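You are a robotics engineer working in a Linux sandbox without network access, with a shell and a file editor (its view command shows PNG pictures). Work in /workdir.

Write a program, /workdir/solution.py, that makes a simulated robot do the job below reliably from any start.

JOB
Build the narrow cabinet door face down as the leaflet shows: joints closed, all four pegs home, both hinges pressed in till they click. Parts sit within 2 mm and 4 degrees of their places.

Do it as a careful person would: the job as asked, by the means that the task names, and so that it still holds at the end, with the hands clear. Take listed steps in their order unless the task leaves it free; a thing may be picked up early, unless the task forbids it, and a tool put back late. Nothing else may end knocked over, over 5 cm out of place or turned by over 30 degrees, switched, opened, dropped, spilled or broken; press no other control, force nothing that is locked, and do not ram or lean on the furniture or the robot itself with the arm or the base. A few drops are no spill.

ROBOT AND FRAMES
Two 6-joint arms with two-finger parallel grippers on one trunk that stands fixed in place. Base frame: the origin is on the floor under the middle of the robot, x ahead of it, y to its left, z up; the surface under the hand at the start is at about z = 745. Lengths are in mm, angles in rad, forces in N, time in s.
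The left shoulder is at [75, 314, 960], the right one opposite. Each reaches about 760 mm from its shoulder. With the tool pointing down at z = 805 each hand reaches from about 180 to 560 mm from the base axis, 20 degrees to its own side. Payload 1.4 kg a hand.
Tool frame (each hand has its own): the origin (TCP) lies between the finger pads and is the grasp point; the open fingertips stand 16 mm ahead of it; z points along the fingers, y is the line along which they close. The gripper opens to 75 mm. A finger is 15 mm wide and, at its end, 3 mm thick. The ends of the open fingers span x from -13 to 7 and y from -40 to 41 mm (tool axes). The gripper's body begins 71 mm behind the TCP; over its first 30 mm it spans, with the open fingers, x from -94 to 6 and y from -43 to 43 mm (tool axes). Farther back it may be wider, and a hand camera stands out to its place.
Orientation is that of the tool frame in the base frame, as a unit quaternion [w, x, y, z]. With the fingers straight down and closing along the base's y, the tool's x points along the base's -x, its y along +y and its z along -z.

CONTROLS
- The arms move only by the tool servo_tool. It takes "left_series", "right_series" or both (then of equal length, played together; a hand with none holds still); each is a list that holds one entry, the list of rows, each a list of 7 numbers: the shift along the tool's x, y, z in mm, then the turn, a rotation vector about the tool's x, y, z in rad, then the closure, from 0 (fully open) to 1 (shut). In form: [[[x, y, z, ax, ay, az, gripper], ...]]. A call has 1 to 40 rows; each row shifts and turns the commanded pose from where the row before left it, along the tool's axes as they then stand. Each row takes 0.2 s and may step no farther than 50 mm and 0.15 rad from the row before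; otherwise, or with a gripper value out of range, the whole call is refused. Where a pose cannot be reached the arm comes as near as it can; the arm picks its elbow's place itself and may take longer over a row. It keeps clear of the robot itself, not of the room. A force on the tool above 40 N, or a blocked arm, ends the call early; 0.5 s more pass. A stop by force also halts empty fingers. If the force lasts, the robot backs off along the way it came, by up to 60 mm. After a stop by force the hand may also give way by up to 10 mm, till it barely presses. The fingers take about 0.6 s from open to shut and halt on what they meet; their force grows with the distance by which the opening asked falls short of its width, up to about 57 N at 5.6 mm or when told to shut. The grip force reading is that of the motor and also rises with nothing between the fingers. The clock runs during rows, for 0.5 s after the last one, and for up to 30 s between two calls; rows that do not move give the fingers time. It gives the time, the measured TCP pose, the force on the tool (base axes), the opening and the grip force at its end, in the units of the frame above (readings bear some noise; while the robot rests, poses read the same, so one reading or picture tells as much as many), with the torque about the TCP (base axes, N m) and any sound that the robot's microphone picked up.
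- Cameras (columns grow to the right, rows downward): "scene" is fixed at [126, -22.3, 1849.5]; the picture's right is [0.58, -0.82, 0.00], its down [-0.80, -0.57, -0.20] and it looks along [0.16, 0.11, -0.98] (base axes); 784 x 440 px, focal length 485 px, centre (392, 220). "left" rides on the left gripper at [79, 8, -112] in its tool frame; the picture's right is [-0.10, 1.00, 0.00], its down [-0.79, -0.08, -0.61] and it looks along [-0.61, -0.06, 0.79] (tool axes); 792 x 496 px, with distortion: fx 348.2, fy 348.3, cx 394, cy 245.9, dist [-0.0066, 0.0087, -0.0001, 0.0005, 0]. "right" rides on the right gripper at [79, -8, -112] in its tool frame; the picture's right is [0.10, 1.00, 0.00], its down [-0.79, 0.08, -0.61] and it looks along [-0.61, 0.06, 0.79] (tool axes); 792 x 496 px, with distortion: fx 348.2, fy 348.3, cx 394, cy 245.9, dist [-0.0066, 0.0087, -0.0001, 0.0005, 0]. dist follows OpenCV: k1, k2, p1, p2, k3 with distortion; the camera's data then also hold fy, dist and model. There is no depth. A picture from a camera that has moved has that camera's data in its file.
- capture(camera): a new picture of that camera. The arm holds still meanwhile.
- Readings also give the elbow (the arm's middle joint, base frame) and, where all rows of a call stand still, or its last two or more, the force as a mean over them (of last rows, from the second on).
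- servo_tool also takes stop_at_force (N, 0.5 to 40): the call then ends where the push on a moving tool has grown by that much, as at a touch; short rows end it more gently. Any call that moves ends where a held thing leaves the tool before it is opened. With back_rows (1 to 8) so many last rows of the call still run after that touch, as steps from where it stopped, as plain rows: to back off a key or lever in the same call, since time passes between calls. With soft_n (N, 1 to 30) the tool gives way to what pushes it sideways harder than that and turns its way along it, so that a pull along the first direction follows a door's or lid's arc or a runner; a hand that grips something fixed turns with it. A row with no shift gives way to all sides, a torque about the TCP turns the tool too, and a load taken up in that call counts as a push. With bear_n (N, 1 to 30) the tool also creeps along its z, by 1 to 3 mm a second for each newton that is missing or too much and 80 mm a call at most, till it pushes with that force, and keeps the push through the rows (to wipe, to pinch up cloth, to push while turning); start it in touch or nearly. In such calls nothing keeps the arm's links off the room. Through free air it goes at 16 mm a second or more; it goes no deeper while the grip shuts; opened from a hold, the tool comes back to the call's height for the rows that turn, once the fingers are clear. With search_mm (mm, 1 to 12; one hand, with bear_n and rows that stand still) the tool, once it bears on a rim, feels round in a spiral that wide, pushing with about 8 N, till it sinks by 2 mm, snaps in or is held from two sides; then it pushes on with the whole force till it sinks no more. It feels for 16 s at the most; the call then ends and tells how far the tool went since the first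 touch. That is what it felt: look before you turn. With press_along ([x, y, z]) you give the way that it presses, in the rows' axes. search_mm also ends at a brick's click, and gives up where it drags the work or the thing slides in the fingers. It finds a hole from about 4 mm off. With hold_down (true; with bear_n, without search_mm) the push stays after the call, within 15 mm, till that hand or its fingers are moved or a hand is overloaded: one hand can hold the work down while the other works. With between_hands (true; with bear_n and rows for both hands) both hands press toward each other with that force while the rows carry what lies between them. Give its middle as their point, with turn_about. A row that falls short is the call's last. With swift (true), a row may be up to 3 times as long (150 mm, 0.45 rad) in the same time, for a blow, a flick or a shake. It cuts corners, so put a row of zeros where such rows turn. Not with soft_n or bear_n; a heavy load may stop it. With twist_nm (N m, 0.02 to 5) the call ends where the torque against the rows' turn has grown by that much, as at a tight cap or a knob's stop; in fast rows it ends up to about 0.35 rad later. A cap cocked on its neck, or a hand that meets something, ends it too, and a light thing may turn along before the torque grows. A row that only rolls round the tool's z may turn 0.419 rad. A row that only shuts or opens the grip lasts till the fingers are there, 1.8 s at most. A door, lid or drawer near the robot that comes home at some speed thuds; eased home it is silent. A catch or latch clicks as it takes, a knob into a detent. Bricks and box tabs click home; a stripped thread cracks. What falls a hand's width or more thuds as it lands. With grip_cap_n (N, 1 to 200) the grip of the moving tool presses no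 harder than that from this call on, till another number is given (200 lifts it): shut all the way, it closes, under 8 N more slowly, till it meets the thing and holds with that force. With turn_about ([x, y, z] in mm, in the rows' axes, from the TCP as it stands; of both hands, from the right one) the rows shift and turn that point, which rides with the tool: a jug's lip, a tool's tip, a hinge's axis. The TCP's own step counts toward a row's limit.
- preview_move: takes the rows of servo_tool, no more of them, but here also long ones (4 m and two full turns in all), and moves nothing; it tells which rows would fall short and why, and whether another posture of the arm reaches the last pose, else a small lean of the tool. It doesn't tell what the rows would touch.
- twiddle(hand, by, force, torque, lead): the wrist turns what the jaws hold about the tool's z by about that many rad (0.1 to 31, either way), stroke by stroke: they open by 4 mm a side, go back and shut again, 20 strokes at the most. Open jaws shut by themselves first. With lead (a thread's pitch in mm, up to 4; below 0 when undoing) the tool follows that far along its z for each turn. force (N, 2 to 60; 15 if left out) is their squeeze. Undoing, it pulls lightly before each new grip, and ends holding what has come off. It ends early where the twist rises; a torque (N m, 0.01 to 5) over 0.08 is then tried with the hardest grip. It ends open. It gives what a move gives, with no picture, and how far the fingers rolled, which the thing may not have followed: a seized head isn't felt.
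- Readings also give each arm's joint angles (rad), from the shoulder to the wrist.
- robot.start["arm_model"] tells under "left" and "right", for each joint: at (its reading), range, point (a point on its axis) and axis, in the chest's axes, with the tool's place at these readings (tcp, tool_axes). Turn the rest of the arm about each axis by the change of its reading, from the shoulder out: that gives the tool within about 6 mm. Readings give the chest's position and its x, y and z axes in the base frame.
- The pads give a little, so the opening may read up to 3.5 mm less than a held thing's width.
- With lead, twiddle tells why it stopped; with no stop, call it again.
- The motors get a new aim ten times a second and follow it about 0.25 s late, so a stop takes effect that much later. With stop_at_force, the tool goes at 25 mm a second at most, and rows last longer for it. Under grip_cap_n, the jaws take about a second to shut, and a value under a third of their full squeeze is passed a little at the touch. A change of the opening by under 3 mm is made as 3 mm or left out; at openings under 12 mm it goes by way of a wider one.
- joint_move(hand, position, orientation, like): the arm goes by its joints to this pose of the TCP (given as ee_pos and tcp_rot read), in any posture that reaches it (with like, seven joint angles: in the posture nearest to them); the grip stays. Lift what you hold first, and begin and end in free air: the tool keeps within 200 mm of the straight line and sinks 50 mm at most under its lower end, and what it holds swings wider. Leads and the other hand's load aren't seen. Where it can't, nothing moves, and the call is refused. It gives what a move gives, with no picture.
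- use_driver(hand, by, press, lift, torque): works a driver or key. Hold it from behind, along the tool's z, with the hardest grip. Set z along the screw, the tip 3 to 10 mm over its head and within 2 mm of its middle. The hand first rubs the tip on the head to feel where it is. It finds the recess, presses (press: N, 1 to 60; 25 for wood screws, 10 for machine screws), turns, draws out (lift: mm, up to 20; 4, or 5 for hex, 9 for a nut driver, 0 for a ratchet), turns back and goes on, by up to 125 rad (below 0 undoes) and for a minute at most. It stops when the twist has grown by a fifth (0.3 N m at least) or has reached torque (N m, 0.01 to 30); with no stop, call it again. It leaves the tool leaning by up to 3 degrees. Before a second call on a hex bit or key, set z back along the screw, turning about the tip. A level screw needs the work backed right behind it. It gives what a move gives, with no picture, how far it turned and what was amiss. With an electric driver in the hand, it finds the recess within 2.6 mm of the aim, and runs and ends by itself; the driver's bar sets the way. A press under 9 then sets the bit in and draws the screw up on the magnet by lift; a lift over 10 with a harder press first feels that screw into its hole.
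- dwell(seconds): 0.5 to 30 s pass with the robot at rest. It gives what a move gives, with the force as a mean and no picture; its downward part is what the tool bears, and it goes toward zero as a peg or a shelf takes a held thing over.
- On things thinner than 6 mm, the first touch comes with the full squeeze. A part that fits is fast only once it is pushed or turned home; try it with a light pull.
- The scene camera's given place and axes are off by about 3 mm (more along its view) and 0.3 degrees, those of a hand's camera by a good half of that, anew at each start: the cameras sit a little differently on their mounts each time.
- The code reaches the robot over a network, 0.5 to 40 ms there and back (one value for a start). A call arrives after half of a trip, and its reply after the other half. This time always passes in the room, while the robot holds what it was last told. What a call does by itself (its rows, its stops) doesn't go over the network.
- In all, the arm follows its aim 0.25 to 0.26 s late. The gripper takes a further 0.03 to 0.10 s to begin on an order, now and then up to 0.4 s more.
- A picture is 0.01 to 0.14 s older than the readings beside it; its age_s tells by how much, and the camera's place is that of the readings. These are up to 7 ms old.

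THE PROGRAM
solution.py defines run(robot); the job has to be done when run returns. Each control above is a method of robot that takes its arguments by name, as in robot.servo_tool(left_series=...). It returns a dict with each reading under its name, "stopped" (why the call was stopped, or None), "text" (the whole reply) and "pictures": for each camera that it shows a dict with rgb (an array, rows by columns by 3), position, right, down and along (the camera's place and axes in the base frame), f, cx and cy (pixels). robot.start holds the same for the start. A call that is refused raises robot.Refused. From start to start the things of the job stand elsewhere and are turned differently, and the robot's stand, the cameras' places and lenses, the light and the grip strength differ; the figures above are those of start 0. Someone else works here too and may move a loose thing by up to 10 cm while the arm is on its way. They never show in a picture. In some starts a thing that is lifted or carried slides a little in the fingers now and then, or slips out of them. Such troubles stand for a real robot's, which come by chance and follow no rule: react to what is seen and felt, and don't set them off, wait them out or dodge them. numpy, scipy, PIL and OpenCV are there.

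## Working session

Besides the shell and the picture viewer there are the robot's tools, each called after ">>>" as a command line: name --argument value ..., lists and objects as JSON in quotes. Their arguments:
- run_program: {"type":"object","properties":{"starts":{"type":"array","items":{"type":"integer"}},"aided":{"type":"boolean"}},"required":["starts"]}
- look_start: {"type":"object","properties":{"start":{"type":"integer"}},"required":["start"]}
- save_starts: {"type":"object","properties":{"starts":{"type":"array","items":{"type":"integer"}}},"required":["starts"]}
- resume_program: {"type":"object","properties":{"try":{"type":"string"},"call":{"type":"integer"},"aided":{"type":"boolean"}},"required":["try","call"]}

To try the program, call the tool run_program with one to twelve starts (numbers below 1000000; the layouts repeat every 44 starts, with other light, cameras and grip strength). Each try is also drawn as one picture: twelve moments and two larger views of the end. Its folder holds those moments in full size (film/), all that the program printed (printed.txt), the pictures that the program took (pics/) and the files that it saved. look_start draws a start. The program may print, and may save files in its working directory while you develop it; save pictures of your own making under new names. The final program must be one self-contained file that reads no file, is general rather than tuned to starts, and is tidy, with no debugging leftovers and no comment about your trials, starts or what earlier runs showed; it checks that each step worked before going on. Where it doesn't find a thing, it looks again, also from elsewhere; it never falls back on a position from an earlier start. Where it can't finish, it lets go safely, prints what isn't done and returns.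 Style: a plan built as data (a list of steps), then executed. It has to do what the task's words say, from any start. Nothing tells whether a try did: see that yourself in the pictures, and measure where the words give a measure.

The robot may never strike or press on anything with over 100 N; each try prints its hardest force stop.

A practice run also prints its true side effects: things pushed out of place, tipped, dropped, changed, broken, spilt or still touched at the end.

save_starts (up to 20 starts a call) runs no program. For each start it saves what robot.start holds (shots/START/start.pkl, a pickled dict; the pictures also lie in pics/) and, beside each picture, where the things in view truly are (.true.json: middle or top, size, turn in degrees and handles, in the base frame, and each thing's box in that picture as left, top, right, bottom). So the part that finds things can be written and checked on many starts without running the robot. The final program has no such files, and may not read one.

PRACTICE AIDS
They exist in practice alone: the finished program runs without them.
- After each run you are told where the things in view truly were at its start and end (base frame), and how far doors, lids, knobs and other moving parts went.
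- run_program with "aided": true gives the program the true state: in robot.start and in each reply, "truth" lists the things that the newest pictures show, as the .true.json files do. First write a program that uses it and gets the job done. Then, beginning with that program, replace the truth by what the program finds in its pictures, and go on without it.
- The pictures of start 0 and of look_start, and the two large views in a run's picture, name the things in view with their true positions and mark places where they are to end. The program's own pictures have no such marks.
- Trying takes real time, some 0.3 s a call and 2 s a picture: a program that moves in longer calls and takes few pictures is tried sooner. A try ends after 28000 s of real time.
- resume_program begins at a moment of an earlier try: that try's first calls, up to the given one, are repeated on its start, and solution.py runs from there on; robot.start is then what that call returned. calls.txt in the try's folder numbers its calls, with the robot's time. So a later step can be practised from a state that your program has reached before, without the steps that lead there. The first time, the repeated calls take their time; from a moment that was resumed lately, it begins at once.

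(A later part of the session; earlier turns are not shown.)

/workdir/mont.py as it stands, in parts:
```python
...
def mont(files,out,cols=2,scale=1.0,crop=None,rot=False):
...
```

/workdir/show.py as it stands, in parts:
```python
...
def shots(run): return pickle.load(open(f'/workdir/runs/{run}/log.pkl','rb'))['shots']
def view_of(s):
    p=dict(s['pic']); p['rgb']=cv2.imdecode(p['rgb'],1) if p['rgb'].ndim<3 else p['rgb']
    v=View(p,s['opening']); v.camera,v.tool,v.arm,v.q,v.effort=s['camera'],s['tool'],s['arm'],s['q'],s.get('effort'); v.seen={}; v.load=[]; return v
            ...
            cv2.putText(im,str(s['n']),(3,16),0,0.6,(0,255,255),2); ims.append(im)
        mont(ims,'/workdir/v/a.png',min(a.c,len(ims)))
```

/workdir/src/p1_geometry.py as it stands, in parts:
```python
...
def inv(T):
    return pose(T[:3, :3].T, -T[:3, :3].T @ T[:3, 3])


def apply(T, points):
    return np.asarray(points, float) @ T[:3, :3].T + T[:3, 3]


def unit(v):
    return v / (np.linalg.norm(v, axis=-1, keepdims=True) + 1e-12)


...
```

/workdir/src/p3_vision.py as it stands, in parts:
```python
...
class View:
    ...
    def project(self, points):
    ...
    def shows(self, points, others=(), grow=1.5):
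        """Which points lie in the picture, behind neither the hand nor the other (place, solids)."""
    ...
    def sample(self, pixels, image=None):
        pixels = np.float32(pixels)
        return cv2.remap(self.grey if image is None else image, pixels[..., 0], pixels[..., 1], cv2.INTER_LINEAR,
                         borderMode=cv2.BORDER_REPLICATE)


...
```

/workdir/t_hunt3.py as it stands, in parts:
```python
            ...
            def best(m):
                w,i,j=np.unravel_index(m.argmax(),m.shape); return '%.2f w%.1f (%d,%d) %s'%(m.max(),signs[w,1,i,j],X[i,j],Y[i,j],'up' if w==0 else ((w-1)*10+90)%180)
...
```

>>> run_program --starts '[400,401,402,403,404,405,406,407,408,409,410,411]'

```text
start 400: the program ran to its end; ended at 1170 s after 708 calls; force stops 0; side effects: none; picture: runs/046_start400/film.png
truly, at the start (base frame, mm): bored stile middle [501.0, 96.0, 763.0], turned -90.0 degrees; plain stile middle [395.0, 461.0, 763.0], turned 0.0 degrees; door rail middle [283.0, -149.0, 763.0], turned 83.0 degrees; door rail middle [287.0, -64.0, 763.0], turned 78.0 degrees; raised door panel middle [455.0, -189.0, 760.0], turned -90.0 degrees; walnut peg middle [450.0, 376.0, 772.0], turned -90.0 degrees; walnut peg middle [450.0, 331.0, 772.0], turned -90.0 degrees; walnut peg middle [500.0, 376.0, 772.0], turned -90.0 degrees; walnut peg middle [500.0, 331.0, 772.0], turned -90.0 degrees; press-in hinge middle [290.0, 354.0, 790.0], turned -90.0 degrees; press-in hinge middle [582.0, 394.0, 766.0], turned 30.0 degrees; door layout board middle [488.0, 96.0, 756.0], turned -90.0 degrees; cabinet door leaflet middle [651.0, 96.0, 887.0], turned -90.0 degrees
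truly, at the end (base frame, mm): bored stile middle [506.0, 93.0, 763.0], turned -90.0 degrees; plain stile middle [405.0, 93.0, 763.0], turned 90.0 degrees; door rail middle [455.0, -31.0, 763.0], turned 90.0 degrees; door rail middle [455.0, 217.0, 763.0], turned -90.0 degrees; raised door panel middle [456.0, 93.0, 760.0], turned -90.0 degrees; walnut peg middle [417.0, 217.0, 775.0], turned -105.0 degrees; walnut peg middle [494.0, 217.0, 775.0], turned -90.0 degrees; walnut peg middle [493.0, -31.0, 775.0], turned -169.0 degrees; walnut peg middle [417.0, -31.0, 775.0], turned -90.0 degrees; press-in hinge middle [509.0, 155.0, 798.0], turned -90.0 degrees; press-in hinge middle [509.0, 31.0, 798.0], turned -90.0 degrees; folded orange t-shirt middle [404.0, -481.0, 774.0], turned -89.0 degrees; folded orange t-shirt middle [413.0, -478.0, 754.0], turned -91.0 degrees; door layout board middle [488.0, 96.0, 756.0], turned -90.0 degrees
The door is built.

start 401: the program ran to its end; ended at 1398 s after 847 calls; force stops 0; side effects: none; picture: runs/046_start401/film.png
truly, at the start (base frame, mm): bored stile middle [451.0, 46.0, 763.0], turned -90.0 degrees; plain stile middle [346.0, 411.0, 763.0], turned 0.0 degrees; door rail middle [257.0, -79.0, 763.0], turned 141.0 degrees; door rail middle [230.0, -288.0, 763.0], turned -140.0 degrees; raised door panel middle [405.0, -239.0, 760.0], turned -90.0 degrees; walnut peg middle [401.0, 326.0, 772.0], turned -90.0 degrees; walnut peg middle [401.0, 281.0, 772.0], turned -90.0 degrees; walnut peg middle [451.0, 326.0, 772.0], turned -90.0 degrees; walnut peg middle [451.0, 281.0, 772.0], turned -90.0 degrees; press-in hinge middle [240.0, 304.0, 790.0], turned -90.0 degrees; press-in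 hinge middle [320.0, 304.0, 790.0], turned -90.0 degrees; door layout board middle [438.0, 46.0, 756.0], turned -90.0 degrees; cabinet door leaflet middle [601.0, 46.0, 887.0], turned -90.0 degrees
truly, at the end (base frame, mm): bored stile middle [446.0, 46.0, 763.0], turned -93.0 degrees; plain stile middle [345.0, 51.0, 763.0], turned 87.0 degrees; door rail middle [402.0, 172.0, 763.0], turned -93.0 degrees; door rail middle [389.0, -76.0, 763.0], turned 87.0 degrees; raised door panel middle [397.0, 48.0, 760.0], turned -93.0 degrees; walnut peg middle [440.0, 171.0, 775.0], turned -14.0 degrees; walnut peg middle [364.0, 174.0, 775.0], turned -124.0 degrees; walnut peg middle [427.0, -77.0, 775.0], turned -172.0 degrees; walnut peg middle [352.0, -74.0, 775.0], turned -104.0 degrees; press-in hinge middle [446.0, -16.0, 798.0], turned -92.0 degrees; press-in hinge middle [452.0, 108.0, 798.0], turned -93.0 degrees; folded orange t-shirt middle [354.0, -531.0, 774.0], turned -89.0 degrees; folded orange t-shirt middle [362.0, -528.0, 754.0], turned -91.0 degrees; door layout board middle [438.0, 46.0, 756.0], turned -90.0 degrees
Setback: the left arm was stopped: stopped in row 15 (left hand): the held thing left the tool; the commanded pose is now the measured one
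Setback: the left arm was stopped: stopped in row 10 (left hand): the held thing left the tool; the commanded pose is now the measured one
Setback: the left arm was stopped: stopped in row 7 (left hand): the held thing left the tool; the commanded pose is now the measured one
Setback: the hinge does not click
The door is built.

start 402: the program ran to its end; ended at 1131 s after 690 calls; force stops 0; side effects: none; picture: runs/046_start402/film.png
truly, at the start (base frame, mm): bored stile middle [501.0, 146.0, 763.0], turned -90.0 degrees; plain stile middle [396.0, 511.0, 763.0], turned 0.0 degrees; door rail middle [310.0, -89.0, 763.0], turned -90.0 degrees; door rail middle [293.0, -206.0, 763.0], turned 90.0 degrees; raised door panel middle [455.0, -139.0, 760.0], turned -90.0 degrees; walnut peg middle [451.0, 426.0, 772.0], turned -90.0 degrees; walnut peg middle [451.0, 381.0, 772.0], turned -90.0 degrees; walnut peg middle [501.0, 426.0, 772.0], turned -90.0 degrees; walnut peg middle [501.0, 381.0, 772.0], turned -90.0 degrees; press-in hinge middle [242.0, 264.0, 760.0], turned 91.0 degrees; press-in hinge middle [372.0, 430.0, 766.0], turned -90.0 degrees; door layout board middle [488.0, 146.0, 756.0], turned -90.0 degrees; cabinet door leaflet middle [651.0, 146.0, 887.0], turned -90.0 degrees
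truly, at the end (base frame, mm): bored stile middle [505.0, 149.0, 763.0], turned -90.0 degrees; plain stile middle [405.0, 149.0, 763.0], turned 90.0 degrees; door rail middle [456.0, 273.0, 763.0], turned -90.0 degrees; door rail middle [455.0, 25.0, 763.0], turned 90.0 degrees; raised door panel middle [457.0, 148.0, 760.0], turned -90.0 degrees; walnut peg middle [416.0, 25.0, 775.0], turned -150.0 degrees; walnut peg middle [494.0, 273.0, 775.0], turned -95.0 degrees; walnut peg middle [493.0, 25.0, 775.0], turned -166.0 degrees; walnut peg middle [417.0, 273.0, 775.0], turned -101.0 degrees; press-in hinge middle [508.0, 87.0, 798.0], turned -90.0 degrees; press-in hinge middle [509.0, 211.0, 798.0], turned -90.0 degrees; folded orange t-shirt middle [404.0, -431.0, 774.0], turned -89.0 degrees; folded orange t-shirt middle [413.0, -428.0, 754.0], turned -91.0 degrees; door layout board middle [488.0, 146.0, 756.0], turned -90.0 degrees
The door is built.

start 403: the program ran to its end; ended at 1403 s after 593 calls; force stops 0; side effects: none; picture: runs/046_start403/film.png
truly, at the start (base frame, mm): bored stile middle [500.0, -54.0, 763.0], turned -90.0 degrees; plain stile middle [577.0, 277.0, 763.0], turned 2.0 degrees; door rail middle [280.0, -262.0, 763.0], turned -133.0 degrees; door rail middle [302.0, -393.0, 763.0], turned 80.0 degrees; raised door panel middle [455.0, -339.0, 760.0], turned -90.0 degrees; walnut peg middle [451.0, 226.0, 772.0], turned -90.0 degrees; walnut peg middle [451.0, 181.0, 772.0], turned -90.0 degrees; walnut peg middle [501.0, 226.0, 772.0], turned -90.0 degrees; walnut peg middle [501.0, 181.0, 772.0], turned -90.0 degrees; press-in hinge middle [263.0, 230.0, 766.0], turned -99.0 degrees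; press-in hinge middle [370.0, 204.0, 790.0], turned -90.0 degrees; door layout board middle [488.0, -54.0, 756.0], turned -90.0 degrees; cabinet door leaflet middle [651.0, -54.0, 887.0], turned -90.0 degrees
truly, at the end (base frame, mm): bored stile middle [506.0, -55.0, 763.0], turned -90.0 degrees; plain stile middle [406.0, -55.0, 763.0], turned 90.0 degrees; door rail middle [456.0, 69.0, 763.0], turned -90.0 degrees; door rail middle [456.0, -179.0, 763.0], turned 90.0 degrees; raised door panel middle [455.0, -54.0, 760.0], turned 90.0 degrees; walnut peg middle [450.0, 227.0, 772.0], turned -104.0 degrees; walnut peg middle [451.0, 181.0, 772.0], turned -90.0 degrees; walnut peg middle [501.0, 226.0, 772.0], turned -90.0 degrees; walnut peg middle [501.0, 181.0, 772.0], turned -90.0 degrees; press-in hinge middle [263.0, 230.0, 766.0], turned -99.0 degrees; press-in hinge middle [370.0, 204.0, 790.0], turned -90.0 degrees; folded orange t-shirt middle [404.0, -631.0, 774.0], turned -89.0 degrees; folded orange t-shirt middle [412.0, -628.0, 754.0], turned -91.0 degrees; door layout board middle [488.0, -54.0, 756.0], turned -90.0 degrees
Setback: the left arm was stopped: stopped in row 5 (left hand): the held thing left the tool; the commanded pose is now the measured one
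Setback: the peg is lost
Setback: the peg is lost
Setback: the peg is lost
Not done: far left peg, far right peg, near right peg, near left peg, left hinge, right hinge, panel centred

start 404: the program ran to its end; ended at 1300 s after 791 calls; force stops 0; side effects: none; picture: runs/046_start404/film.png
truly, at the start (base frame, mm): bored stile middle [551.0, 96.0, 763.0], turned -90.0 degrees; plain stile middle [421.0, 383.0, 763.0], turned 94.0 degrees; door rail middle [313.0, -61.0, 763.0], turned 147.0 degrees; door rail middle [355.0, -193.0, 763.0], turned 138.0 degrees; raised door panel middle [505.0, -189.0, 760.0], turned -90.0 degrees; walnut peg middle [501.0, 376.0, 772.0], turned -90.0 degrees; walnut peg middle [501.0, 331.0, 772.0], turned -90.0 degrees; walnut peg middle [551.0, 376.0, 772.0], turned -90.0 degrees; walnut peg middle [551.0, 331.0, 772.0], turned -90.0 degrees; press-in hinge middle [622.0, 390.0, 766.0], turned 137.0 degrees; press-in hinge middle [305.0, 384.0, 766.0], turned 118.0 degrees; door layout board middle [538.0, 96.0, 756.0], turned -90.0 degrees
truly, at the end (base frame, mm): bored stile middle [556.0, 100.0, 763.0], turned -90.0 degrees; plain stile middle [455.0, 100.0, 763.0], turned 90.0 degrees; door rail middle [505.0, 224.0, 763.0], turned -90.0 degrees; door rail middle [505.0, -24.0, 763.0], turned 90.0 degrees; raised door panel middle [507.0, 99.0, 760.0], turned -90.0 degrees; walnut peg middle [544.0, 224.0, 775.0], turned -168.0 degrees; walnut peg middle [467.0, -24.0, 775.0], turned -75.0 degrees; walnut peg middle [543.0, -24.0, 775.0], turned -166.0 degrees; walnut peg middle [467.0, 224.0, 775.0], turned 60.0 degrees; press-in hinge middle [558.0, 38.0, 798.0], turned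 -90.0 degrees; press-in hinge middle [559.0, 162.0, 798.0], turned -90.0 degrees; folded orange t-shirt middle [454.0, -481.0, 774.0], turned -89.0 degrees; folded orange t-shirt middle [462.0, -478.0, 754.0], turned -91.0 degrees; door layout board middle [538.0, 96.0, 756.0], turned -90.0 degrees
Setback: the hinge is not safe in the hand
The door is built.

start 405: the program ran to its end; ended at 1115 s after 664 calls; force stops 0; side effects: none; picture: runs/046_start405/film.png
truly, at the start (base frame, mm): bored stile middle [461.0, 111.0, 763.0], turned -90.0 degrees; plain stile middle [359.0, 477.0, 763.0], turned 0.0 degrees; door rail middle [271.0, -32.0, 763.0], turned -174.0 degrees; door rail middle [243.0, -162.0, 763.0], turned -31.0 degrees; raised door panel middle [414.0, -173.0, 760.0], turned -90.0 degrees; walnut peg middle [414.0, 392.0, 772.0], turned -90.0 degrees; walnut peg middle [413.0, 347.0, 772.0], turned -90.0 degrees; walnut peg middle [464.0, 391.0, 772.0], turned -90.0 degrees; walnut peg middle [463.0, 346.0, 772.0], turned -90.0 degrees; press-in hinge middle [227.0, 367.0, 766.0], turned 46.0 degrees; press-in hinge middle [322.0, 385.0, 766.0], turned -78.0 degrees; door layout board middle [449.0, 111.0, 756.0], turned -90.0 degrees; cabinet door leaflet middle [612.0, 110.0, 887.0], turned -90.0 degrees
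truly, at the end (base frame, mm): bored stile middle [466.0, 109.0, 763.0], turned -90.0 degrees; plain stile middle [366.0, 109.0, 763.0], turned 90.0 degrees; door rail middle [416.0, 233.0, 763.0], turned -90.0 degrees; door rail middle [415.0, -15.0, 763.0], turned 90.0 degrees; raised door panel middle [416.0, 109.0, 760.0], turned -90.0 degrees; walnut peg middle [377.0, -15.0, 775.0], turned -180.0 degrees; walnut peg middle [455.0, 233.0, 775.0], turned -59.0 degrees; walnut peg middle [453.0, -15.0, 775.0], turned -135.0 degrees; walnut peg middle [378.0, 233.0, 775.0], turned 180.0 degrees; press-in hinge middle [470.0, 171.0, 798.0], turned -91.0 degrees; press-in hinge middle [469.0, 47.0, 798.0], turned -91.0 degrees; folded orange t-shirt middle [354.0, -481.0, 774.0], turned -89.0 degrees; folded orange t-shirt middle [362.0, -478.0, 754.0], turned -91.0 degrees; door layout board middle [449.0, 111.0, 756.0], turned -90.0 degrees; cabinet door leaflet middle [612.0, 110.0, 887.0], turned -90.0 degrees
Setback: the left hand has met something
The door is built.

start 406: the program ran to its end; ended at 1286 s after 764 calls; force stops 0; side effects: none; picture: runs/046_start406/film.png
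truly, at the start (base frame, mm): bored stile middle [601.0, -4.0, 763.0], turned -90.0 degrees; plain stile middle [495.0, 361.0, 763.0], turned 0.0 degrees; door rail middle [403.0, -153.0, 763.0], turned -36.0 degrees; door rail middle [410.0, -339.0, 763.0], turned 90.0 degrees; raised door panel middle [555.0, -289.0, 760.0], turned -90.0 degrees; press-in hinge middle [390.0, 254.0, 790.0], turned -90.0 degrees; press-in hinge middle [484.0, 280.0, 766.0], turned -164.0 degrees; folded orange t-shirt middle [504.0, -581.0, 774.0], turned -89.0 degrees; folded orange t-shirt middle [513.0, -578.0, 754.0], turned -91.0 degrees
truly, at the end (base frame, mm): bored stile middle [606.0, -7.0, 763.0], turned -90.0 degrees; plain stile middle [505.0, -8.0, 763.0], turned 90.0 degrees; door rail middle [556.0, 116.0, 763.0], turned -90.0 degrees; door rail middle [556.0, -132.0, 763.0], turned 90.0 degrees; raised door panel middle [555.0, -7.0, 760.0], turned -90.0 degrees; walnut peg middle [594.0, -131.0, 775.0], turned -121.0 degrees; walnut peg middle [594.0, 117.0, 775.0], turned -59.0 degrees; walnut peg middle [518.0, 116.0, 775.0], turned -120.0 degrees; press-in hinge middle [609.0, 55.0, 798.0], turned -90.0 degrees; press-in hinge middle [609.0, -69.0, 798.0], turned -90.0 degrees; folded orange t-shirt middle [504.0, -581.0, 774.0], turned -89.0 degrees; folded orange t-shirt middle [513.0, -578.0, 754.0], turned -91.0 degrees
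Setback: the right arm was stopped: stopped in row 6 (right hand): the held thing left the tool; the commanded pose is now the measured one
The door is built.

start 407: the program ran to its end; ended at 1177 s after 717 calls; force stops 0; side effects: none; picture: runs/046_start407/film.png
truly, at the start (base frame, mm): bored stile middle [455.0, 61.0, 763.0], turned -91.0 degrees; plain stile middle [354.0, 427.0, 763.0], turned -1.0 degrees; door rail middle [234.0, -155.0, 763.0], turned -51.0 degrees; door rail middle [254.0, -25.0, 763.0], turned -89.0 degrees; raised door panel middle [407.0, -224.0, 760.0], turned -91.0 degrees; walnut peg middle [408.0, 341.0, 772.0], turned -91.0 degrees; walnut peg middle [408.0, 296.0, 772.0], turned -91.0 degrees; walnut peg middle [458.0, 341.0, 772.0], turned -91.0 degrees; walnut peg middle [458.0, 296.0, 772.0], turned -91.0 degrees; press-in hinge middle [253.0, 345.0, 766.0], turned -40.0 degrees; press-in hinge middle [342.0, 338.0, 766.0], turned -164.0 degrees; door layout board middle [443.0, 61.0, 756.0], turned -91.0 degrees; cabinet door leaflet middle [606.0, 59.0, 887.0], turned -91.0 degrees
truly, at the end (base frame, mm): bored stile middle [460.0, 63.0, 763.0], turned -91.0 degrees; plain stile middle [360.0, 65.0, 763.0], turned 89.0 degrees; door rail middle [409.0, -60.0, 763.0], turned 89.0 degrees; door rail middle [412.0, 188.0, 763.0], turned -91.0 degrees; raised door panel middle [412.0, 64.0, 760.0], turned -91.0 degrees; walnut peg middle [373.0, 189.0, 775.0], turned -35.0 degrees; walnut peg middle [449.0, 187.0, 775.0], turned -80.0 degrees; walnut peg middle [370.0, -60.0, 775.0], turned 179.0 degrees; walnut peg middle [447.0, -61.0, 775.0], turned -78.0 degrees; press-in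 hinge middle [463.0, 1.0, 798.0], turned -91.0 degrees; press-in hinge middle [464.0, 125.0, 798.0], turned -91.0 degrees; folded orange t-shirt middle [354.0, -531.0, 774.0], turned -89.0 degrees; folded orange t-shirt middle [362.0, -528.0, 754.0], turned -91.0 degrees; door layout board middle [443.0, 61.0, 756.0], turned -91.0 degrees
The door is built.

start 408: the program ran to its end; ended at 1313 s after 765 calls; force stops 0; side effects: none; picture: runs/046_start408/film.png
truly, at the start (base frame, mm): bored stile middle [451.0, 96.0, 763.0], turned -90.0 degrees; plain stile middle [346.0, 461.0, 763.0], turned 0.0 degrees; door rail middle [240.0, -133.0, 763.0], turned -134.0 degrees; door rail middle [218.0, -241.0, 763.0], turned -73.0 degrees; raised door panel middle [405.0, -189.0, 760.0], turned -90.0 degrees; walnut peg middle [401.0, 376.0, 772.0], turned -90.0 degrees; walnut peg middle [401.0, 331.0, 772.0], turned -90.0 degrees; walnut peg middle [451.0, 376.0, 772.0], turned -90.0 degrees; walnut peg middle [451.0, 331.0, 772.0], turned -90.0 degrees; press-in hinge middle [240.0, 354.0, 790.0], turned -90.0 degrees; press-in hinge middle [320.0, 354.0, 790.0], turned -90.0 degrees; door layout board middle [438.0, 96.0, 756.0], turned -90.0 degrees; cabinet door leaflet middle [601.0, 96.0, 887.0], turned -90.0 degrees
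truly, at the end (base frame, mm): bored stile middle [456.0, 88.0, 763.0], turned -90.0 degrees; plain stile middle [355.0, 89.0, 763.0], turned 90.0 degrees; door rail middle [405.0, 212.0, 763.0], turned -90.0 degrees; door rail middle [406.0, -36.0, 763.0], turned 90.0 degrees; raised door panel middle [406.0, 90.0, 760.0], turned -90.0 degrees; walnut peg middle [443.0, 212.0, 775.0], turned -149.0 degrees; walnut peg middle [367.0, -36.0, 775.0], turned 91.0 degrees; walnut peg middle [367.0, 213.0, 775.0], turned -30.0 degrees; walnut peg middle [444.0, -36.0, 775.0], turned -105.0 degrees; press-in hinge middle [459.0, 26.0, 798.0], turned -89.0 degrees; press-in hinge middle [459.0, 150.0, 798.0], turned -90.0 degrees; folded orange t-shirt middle [354.0, -481.0, 774.0], turned -89.0 degrees; folded orange t-shirt middle [362.0, -478.0, 754.0], turned -91.0 degrees; door layout board middle [438.0, 96.0, 756.0], turned -90.0 degrees; cabinet door leaflet middle [601.0, 96.0, 887.0], turned -90.0 degrees
Setback: the rail is not where it was
Setback: the right arm was stopped: stopped in row 7 (right hand): the arm was blocked; the commanded pose is now the measured one
Setback: the right arm was stopped: stopped in row 7 (right hand): the arm was blocked; the commanded pose is now the measured one
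Setback: the right arm was stopped: stopped in row 5 (right hand): the arm was blocked; the commanded pose is now the measured one
Setback: the right arm was stopped: stopped in row 10 (right hand): the arm was blocked; the commanded pose is now the measured one
The door is built.

start 409: the program ran to its end; ended at 1168 s after 698 calls; force stops 0; side effects: none; picture: runs/046_start409/film.png
truly, at the start (base frame, mm): bored stile middle [500.0, -4.0, 763.0], turned -90.0 degrees; plain stile middle [383.0, 412.0, 762.0], turned 5.0 degrees; door rail middle [295.0, -191.0, 763.0], turned 73.0 degrees; door rail middle [372.0, -75.0, 763.0], turned -96.0 degrees; raised door panel middle [455.0, -289.0, 760.0], turned -90.0 degrees; walnut peg middle [451.0, 276.0, 772.0], turned -90.0 degrees; walnut peg middle [451.0, 231.0, 772.0], turned -90.0 degrees; walnut peg middle [501.0, 276.0, 772.0], turned -90.0 degrees; walnut peg middle [501.0, 231.0, 772.0], turned -90.0 degrees; press-in hinge middle [531.0, 285.0, 766.0], turned -139.0 degrees; press-in hinge middle [351.0, 318.0, 766.0], turned -124.0 degrees; door layout board middle [488.0, -4.0, 756.0], turned -90.0 degrees; cabinet door leaflet middle [651.0, -4.0, 887.0], turned -90.0 degrees
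truly, at the end (base frame, mm): bored stile middle [506.0, -5.0, 763.0], turned -90.0 degrees; plain stile middle [405.0, -5.0, 763.0], turned 90.0 degrees; door rail middle [455.0, -129.0, 763.0], turned 90.0 degrees; door rail middle [455.0, 119.0, 763.0], turned -90.0 degrees; raised door panel middle [457.0, -5.0, 760.0], turned -90.0 degrees; walnut peg middle [418.0, 119.0, 775.0], turned -121.0 degrees; walnut peg middle [493.0, 119.0, 775.0], turned -76.0 degrees; walnut peg middle [417.0, -129.0, 775.0], turned -90.0 degrees; press-in hinge middle [509.0, -67.0, 798.0], turned -90.0 degrees; press-in hinge middle [509.0, 57.0, 798.0], turned -90.0 degrees; folded orange t-shirt middle [404.0, -581.0, 774.0], turned -89.0 degrees; folded orange t-shirt middle [412.0, -578.0, 754.0], turned -91.0 degrees
Setback: the left arm was stopped: stopped in row 4 (left hand): the held thing left the tool; the commanded pose is now the measured one
Setback: the plain stile is not safe in the hand
Setback: the hinge is not safe in the hand
The door is built.

start 410: the program ran to its end; ended at 1709 s after 880 calls; force stops 0; side effects: none; picture: runs/046_start410/film.png
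truly, at the start (base frame, mm): bored stile middle [501.0, 46.0, 763.0], turned -90.0 degrees; plain stile middle [413.0, 443.0, 763.0], turned 2.0 degrees; door rail middle [272.0, -64.0, 763.0], turned 25.0 degrees; door rail middle [276.0, -253.0, 763.0], turned 153.0 degrees; raised door panel middle [455.0, -239.0, 760.0], turned -90.0 degrees; press-in hinge middle [594.0, 327.0, 766.0], turned 32.0 degrees; press-in hinge middle [386.0, 323.0, 766.0], turned -137.0 degrees; folded orange t-shirt middle [404.0, -531.0, 774.0], turned -89.0 degrees; folded orange t-shirt middle [412.0, -528.0, 754.0], turned -91.0 degrees
truly, at the end (base frame, mm): bored stile middle [506.0, 52.0, 763.0], turned -90.0 degrees; plain stile middle [405.0, 52.0, 763.0], turned 90.0 degrees; door rail middle [455.0, 177.0, 763.0], turned -90.0 degrees; door rail middle [456.0, -71.0, 763.0], turned 90.0 degrees; raised door panel middle [456.0, 52.0, 760.0], turned -90.0 degrees; walnut peg middle [417.0, 177.0, 775.0], turned 79.0 degrees; walnut peg middle [493.0, 176.0, 775.0], turned -79.0 degrees; walnut peg middle [418.0, -72.0, 775.0], turned -179.0 degrees; walnut peg middle [494.0, -72.0, 775.0], turned -76.0 degrees; press-in hinge middle [509.0, -10.0, 798.0], turned -90.0 degrees; press-in hinge middle [509.0, 114.0, 798.0], turned -90.0 degrees; folded orange t-shirt middle [404.0, -531.0, 774.0], turned -89.0 degrees; folded orange t-shirt middle [412.0, -528.0, 754.0], turned -91.0 degrees; door layout board middle [488.0, 46.0, 756.0], turned -90.0 degrees
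Setback: the left arm was stopped: stopped in row 6 (left hand): the held thing left the tool; the commanded pose is now the measured one
Setback: the left hand has met something
Setback: the left hand has met something
Setback: the left hand has met something
Setback: the left hand has met something
Setback: the left arm was stopped: stopped in row 5 (left hand): the held thing left the tool; the commanded pose is now the measured one
Setback: the hinge is not safe in the hand
Setback: the hinge is not safe in the hand
Setback: the left arm was stopped: stopped in row 6 (left hand): the held thing left the tool; the commanded pose is now the measured one
The door is built.

start 411: the program ran to its end; ended at 1342 s after 842 calls; force stops 0; side effects: none; picture: runs/046_start411/film.png
truly, at the start (base frame, mm): bored stile middle [551.0, 96.0, 763.0], turned -90.0 degrees; plain stile middle [423.0, 454.0, 763.0], turned 175.0 degrees; door rail middle [349.0, -76.0, 763.0], turned -147.0 degrees; door rail middle [360.0, -239.0, 763.0], turned 90.0 degrees; raised door panel middle [505.0, -189.0, 760.0], turned -90.0 degrees; walnut peg middle [500.0, 376.0, 772.0], turned -90.0 degrees; walnut peg middle [500.0, 331.0, 772.0], turned -90.0 degrees; walnut peg middle [550.0, 376.0, 772.0], turned -90.0 degrees; walnut peg middle [550.0, 331.0, 772.0], turned -90.0 degrees; press-in hinge middle [340.0, 354.0, 790.0], turned -90.0 degrees; press-in hinge middle [420.0, 354.0, 790.0], turned -90.0 degrees; door layout board middle [538.0, 96.0, 756.0], turned -90.0 degrees
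truly, at the end (base frame, mm): bored stile middle [553.0, 93.0, 763.0], turned -90.0 degrees; plain stile middle [452.0, 93.0, 763.0], turned 90.0 degrees; door rail middle [503.0, 217.0, 763.0], turned -90.0 degrees; door rail middle [503.0, -31.0, 763.0], turned 90.0 degrees; raised door panel middle [504.0, 93.0, 760.0], turned -90.0 degrees; walnut peg middle [541.0, 217.0, 775.0], turned -167.0 degrees; walnut peg middle [465.0, -31.0, 775.0], turned -79.0 degrees; walnut peg middle [541.0, -31.0, 775.0], turned -169.0 degrees; walnut peg middle [464.0, 217.0, 775.0], turned -90.0 degrees; press-in hinge middle [556.0, 31.0, 798.0], turned -90.0 degrees; press-in hinge middle [556.0, 155.0, 798.0], turned -90.0 degrees; folded orange t-shirt middle [454.0, -481.0, 774.0], turned -89.0 degrees; folded orange t-shirt middle [463.0, -478.0, 754.0], turned -91.0 degrees; door layout board middle [538.0, 96.0, 756.0], turned -90.0 degrees
Setback: the hinge is not safe in the hand
Setback: the hinge does not click
The door is built.
```

```bash
cd /workdir; rm -rf old/src_046; cp -r src old/src_046; cmp solution.py runs/046_start400/solution.py && echo same; python3 - <<'EOF'
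import numpy as np
E={400:((506,93),(405,93),(455,-31),(455,217),(456,93)),401:((446,46),(345,51),(389,-76),(402,172),(397,48)),402:((505,149),(405,149),(455,25),(456,273),(457,148)),
404:((556,100),(455,100),(505,-24),(505,224),(507,99)),405:((466,109),(366,109),(415,-15),(416,233),(416,109)),406:((606,-7),(505,-8),(556,-132),(556,116),(555,-7)),
407:((460,63),(360,65),(409,-60),(412,188),(412,64)),408:((456,88),(355,89),(406,-36),(405,212),(406,90)),409:((506,-5),(405,-5),(455,-129),(455,119),(457,-5)),
410:((506,52),(405,52),(456,-71),(455,177),(456,52)),411:((553,93),(452,93),(503,-31),(503,217),(504,93))}
for k,(b,p,r,l,n) in E.items():
    b,p,r,l,n=map(np.array,(b,p,r,l,n)); y=(l-r)/np.linalg.norm(l-r); R=np.array([[y[1],-y[0]],y])
    f=lambda q,o:(R@(q-b)-o).round(1)
    print(k,'plain',f(p,(-100,0)),'rails',f(r,(-50,-124)),f(l,(-50,124)),'panel',f(n,(-50,0)),np.linalg.norm(f(n,(-50,0))).round(1))
EOF
cat runs/046_start403/calls.txt | sed -n '300,330p' | cut -c1-150; ls runs/046_start403/pics | wc -l; ls runs/046_start403/pics | tail -4
```

```text
same
400 plain [-1.  0.] rails [-1.  0.] [-1.  0.] panel [0. 0.] 0.0
401 plain [-1.1 -0.3] rails [-0.5 -0.8] [-0.5 -0.5] panel [ 1.  -0.6] 1.2
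402 plain [ 0.  -0.4] rails [ 0.5 -0.2] [ 0.5 -0.2] panel [ 2.  -1.2] 2.3
404 plain [-1.  0.] rails [-1.  0.] [-1.  0.] panel [ 1. -1.] 1.4
405 plain [ 0.  -0.4] rails [-0.5 -0.2] [-0.5 -0.2] panel [ 0.  -0.2] 0.2
406 plain [-1. -1.] rails [ 0. -1.] [ 0. -1.] panel [-1.  0.] 1.0
407 plain [-0.   0.8] rails [0.5 0.4] [0.5 0.4] panel [2.  0.4] 2.0
408 plain [-1.   1.4] rails [-0.5  0.2] [-0.5  0.2] panel [0.  2.2] 2.2
409 plain [-1.  0.] rails [-1.  0.] [-1.  0.] panel [1. 0.] 1.0
410 plain [-1.   0.4] rails [-0.5  1.2] [-0.5  1.2] panel [0.  0.2] 0.2
411 plain [-1.  0.] rails [0. 0.] [0. 0.] panel [1. 0.] 1.0
300 518.6 s servo_tool
301 520.0 s servo_tool
302 521.5 s servo_tool
303 522.8 s servo_tool
304 525.0 s servo_tool
305 526.7 s servo_tool
306 531.1 s servo_tool
307 531.1 s capture
308 538.3 s servo_tool
309 542.9 s servo_tool
310 543.6 s joint_move
311 548.2 s servo_tool
312 548.2 s capture
313 550.0 s servo_tool
314 550.1 s capture
315 551.8 s servo_tool
316 553.2 s servo_tool
317 554.5 s servo_tool
318 556.1 s servo_tool
319 556.1 s capture
320 558.0 s servo_tool
321 558.0 s capture
322 559.7 s servo_tool
323 560.9 s servo_tool
324 562.4 s servo_tool
325 564.1 s servo_tool
326 564.9 s joint_move
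327 570.0 s servo_tool
328 570.0 s capture
329 574.4 s servo_tool
330 574.4 s capture
362
642_right.json
642_right.png
644_right.json
644_right.png
```

```bash
cd /workdir; sed -n '/^def grain/,$p' src/p3_vision.py | head -90; grep -n "^def \|^class " src/p3_vision.py
```

```text
def grain(image, mask):
    """The power of a picture's slopes within a mask, and its two parts that have a direction."""
    gx, gy = (cv2.Sobel(image, cv2.CV_32F, *order) / 8 * mask for order in ((1, 0), (0, 1)))
    return cv2.GaussianBlur(np.dstack([gx * gx + gy * gy, gx * gx - gy * gy, 2 * gx * gy]), (0, 0), 1) * mask[..., None]


def faint_edges(view, board, tops):
    """For each pixel, the grain that stands out from the bare board or from the wood, and whether either shows there."""
    dark = sum(grain(masked_blur(image, board, 0.8) - masked_blur(image, board, 4), board) for image in (view.grey, view.tint))
    noise = 5 * np.median(dark[board > 0, 0]) + 0.05 if board.any() else 1.0
    bright = grain(np.log(masked_blur(view.grey, tops, 1) + 10), tops)
    return np.dstack([dark / (dark[..., :1] + np.float32(noise)) + bright / (bright[..., :1] + 0.0036), board + tops])


def peg_signs(view, field, middles, axis):
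    """For pegs with these middles: how well the faint edges run along both sides and stop at both ends, and how much shows."""
    a, b = (np.float32(view.project(middles + end * axis)) for end in (-17.5, 17.5))
    mm = np.float32(view.focal[0] / np.maximum((middles - view.eye) @ view.camera[:3, 2], 15))[..., None]
    along = unit(b - a)
    across = along[..., ::-1] * np.float32((1, -1))

    def read(spots):
        power, c, s, shown = np.moveaxis(sum(view.sample(spot, field) for spot in spots) / len(spots), -1, 0)
        return c * (across[..., 0] ** 2 - across[..., 1] ** 2) + 2 * s * across[..., 0] * across[..., 1], power, shown

    (left, _, shown), (right, _, more) = (read([a + t * (b - a) + side * mm * across for t in (0.05, 0.23, 0.41, 0.59, 0.77, 0.95)])
                                          for side in (3.3, -3.3))
    beyond = [read([end + mm * (way * d * along + side * across) for d in (4, 8) for side in (3.3, -3.3)]) for end, way in ((a, -1), (b, 1))]
    run_on = np.maximum(*[(edges + 0.01) / (seen + 0.1) for edges, _, seen in beyond]).clip(0)
    edges, power, _ = read([a - 0.5 * mm * along, b + 0.5 * mm * along])
    near, shown = np.clip((450 - np.linalg.norm(middles - view.eye, axis=-1)) / 150, 0, 1), (shown + more) / 2
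    return near * ((left + right) / 2 - 0.15 * abs(left - right) + shown * (0.15 * (power - edges) - run_on)), near * shown


def contour(view, shape, T, others=()):
    """The shape's edge points in view: indices, pixels, normals, whether these point to the light, and their share of all."""
    index, light = shape.seen_from(apply(inv(T), view.eye))
    points = apply(T, shape.edge[index])
    ok = view.shows(points, others)
    index, light, points = index[ok], light[ok], points[ok]
    pixels = view.project(points)
    along = view.project(points + 0.2 * shape.tangent[index] @ T[:3, :3].T) - pixels
    normals = unit(along[:, ::-1] * (1, -1))
    side = ((view.project(points + 0.2 * light @ T[:3, :3].T) - pixels) * normals).sum(1)
    signed = (abs(side) > 1e-4) & (shape.bright | (shape.kind[index] == Shape.HOLE))
    return index, pixels, normals * np.where(side < 0, -1, 1)[:, None], signed, ok.sum() / max(1, len(ok))


def nearest_edges(view, pixels, normals, signed, reach):
    """For each point, how far along its normal the picture has an edge, and how strong that is."""
    steps = np.arange(-reach - 1.5, reach + 1.6, 0.5)
    line = pixels[:, None] + steps[None, :, None] * normals[:, None]
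    profile, tint = view.sample(line), view.sample(line, view.tint)
    scale = np.sqrt((profile[:, 4:] + profile[:, :-4]) / 200 + 0.15)
    rise, change = (profile[:, 4:] - profile[:, :-4]) / scale, (tint[:, 4:] - tint[:, :-4]) / scale
    rise, steps = np.where(signed[:, None], np.maximum(rise, -0.25 * rise), np.hypot(rise, change)), steps[2:-2]
    middle = rise[:, 1:-1]
    peaks = (middle >= rise[:, :-2]) & (middle > rise[:, 2:])
    merit = np.where(peaks, middle / (middle + 25) * np.exp(-0.5 * (steps[1:-1] / (0.8 * reach)) ** 2), 0)
    k, rows = merit.argmax(1) + 1, np.arange(len(pixels))
    a, b, c = rise[rows, k - 1], rise[rows, k], rise[rows, k + 1]
    offset = steps[k] + 0.25 * np.clip((a - c) / np.minimum(a - 2 * b + c, -1e-6), -2, 2)
    return offset, np.where(merit.max(1) > 0, b, 0)


def balance(normals):
    """Weights that give each direction of edge about the same say."""
    weights = 1 / (((normals @ normals.T) ** 16).sum(1) + 0.06 * len(normals))
    return weights / weights.sum()


class Fit:
    """A shape's place in a picture; info and pull are the curvature and the slope of the edges' evidence there.

    The score is the share of its edge points that the picture bears out; merit asks for edges of all
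    directions, and trust also for most of the shape to be in view.
    """

    def __init__(self, T, score=0.0, merit=0.0, count=0, shown=0.0, info=np.zeros((6, 6)), pull=np.zeros(6)):
        self.T, self.score, self.count, self.shown, self.info, self.pull = T, score, count, shown, info, pull
        self.merit, self.trust = merit, merit * (0.4 + 0.6 * shown)


def refine(view, shape, T, prior, spread, others=(), reaches=(7, 5, 3, 2, 2)):
    """Draws the shape from T onto the picture's edges, held to prior by the covariance spread."""
    held = np.zeros((7, 7))
    held[:6, :6], held[6, 6] = np.linalg.inv(spread), 16.0
    bloom = 0.0
    for reach in reaches:
        index, pixels, normals, signed, shown = contour(view, shape, T, others)
5:def camera_pose(picture):
10:class View:
65:def slopes(grey, blur, soft=3.0):
72:def masked_blur(image, mask, blur):
76:def grain(image, mask):
82:def faint_edges(view, board, tops):
90:def peg_signs(view, field, middles, axis):
110:def contour(view, shape, T, others=()):
124:def nearest_edges(view, pixels, normals, signed, reach):
141:def balance(normals):
147:class Fit:
159:def refine(view, shape, T, prior, spread, others=(), reaches=(7, 5, 3, 2, 2)):
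186:def slide(view, shape, T, reach, others=(), keep=2, share=0.0):
208:def locate(view, shape, guesses, spread, reach, others=(), keep=3):
215:def sight_mount(start, hand):
227:def variances(*sigmas):
```

```bash
cd /workdir; python3 - <<'EOF'
from show import *
ims=[]
for run,lo,hi in (('045_start319',200,330),('045_start318',200,330)):
    S=shots(run); best=[]
    for s in S:
        P=[T for n,T,sc,h in s['things'] if n=='panel' and not h]; B=[T for n,T,sc,h in s['things'] if n=='bored stile']
        if not P or not B or np.linalg.norm((inv(B[0])@P[0])[:2,3]-(-50,0))>3: continue
        v=view_of(s); p=apply(P[0],(0,0,12)); 
        if not v.shows(p[None])[0]: continue
        best.append((np.linalg.norm(v.eye-p)/max(.3,unit(v.eye-p)[2]),s['n'],s,B[0]))
    for _,n,s,B in sorted(best,key=lambda b:b[0])[:3]:
        v=view_of(s); X,Y=np.meshgrid(np.arange(-130,30,.4),np.arange(-155,155,.4),indexing='ij')
        g=v.sample(v.project(apply(B,np.dstack([X,Y,0*X+12])))).astype(np.float32)
        m=np.median(g[(abs(X+50)<20)&(abs(Y)<90)])
        im=np.uint8(np.clip(128+(g-cv2.GaussianBlur(g,(0,0),25))*14,0,255))[::-1,::-1]; im=cv2.cvtColor(np.ascontiguousarray(im),cv2.COLOR_GRAY2BGR)
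        cv2.putText(im,'%s %d m%d'%(run,n,m),(3,16),0,0.6,(0,255,255),2); ims.append(im)
mont(ims,'/workdir/v/a.png',2)
EOF
```

```text
(no output)
```

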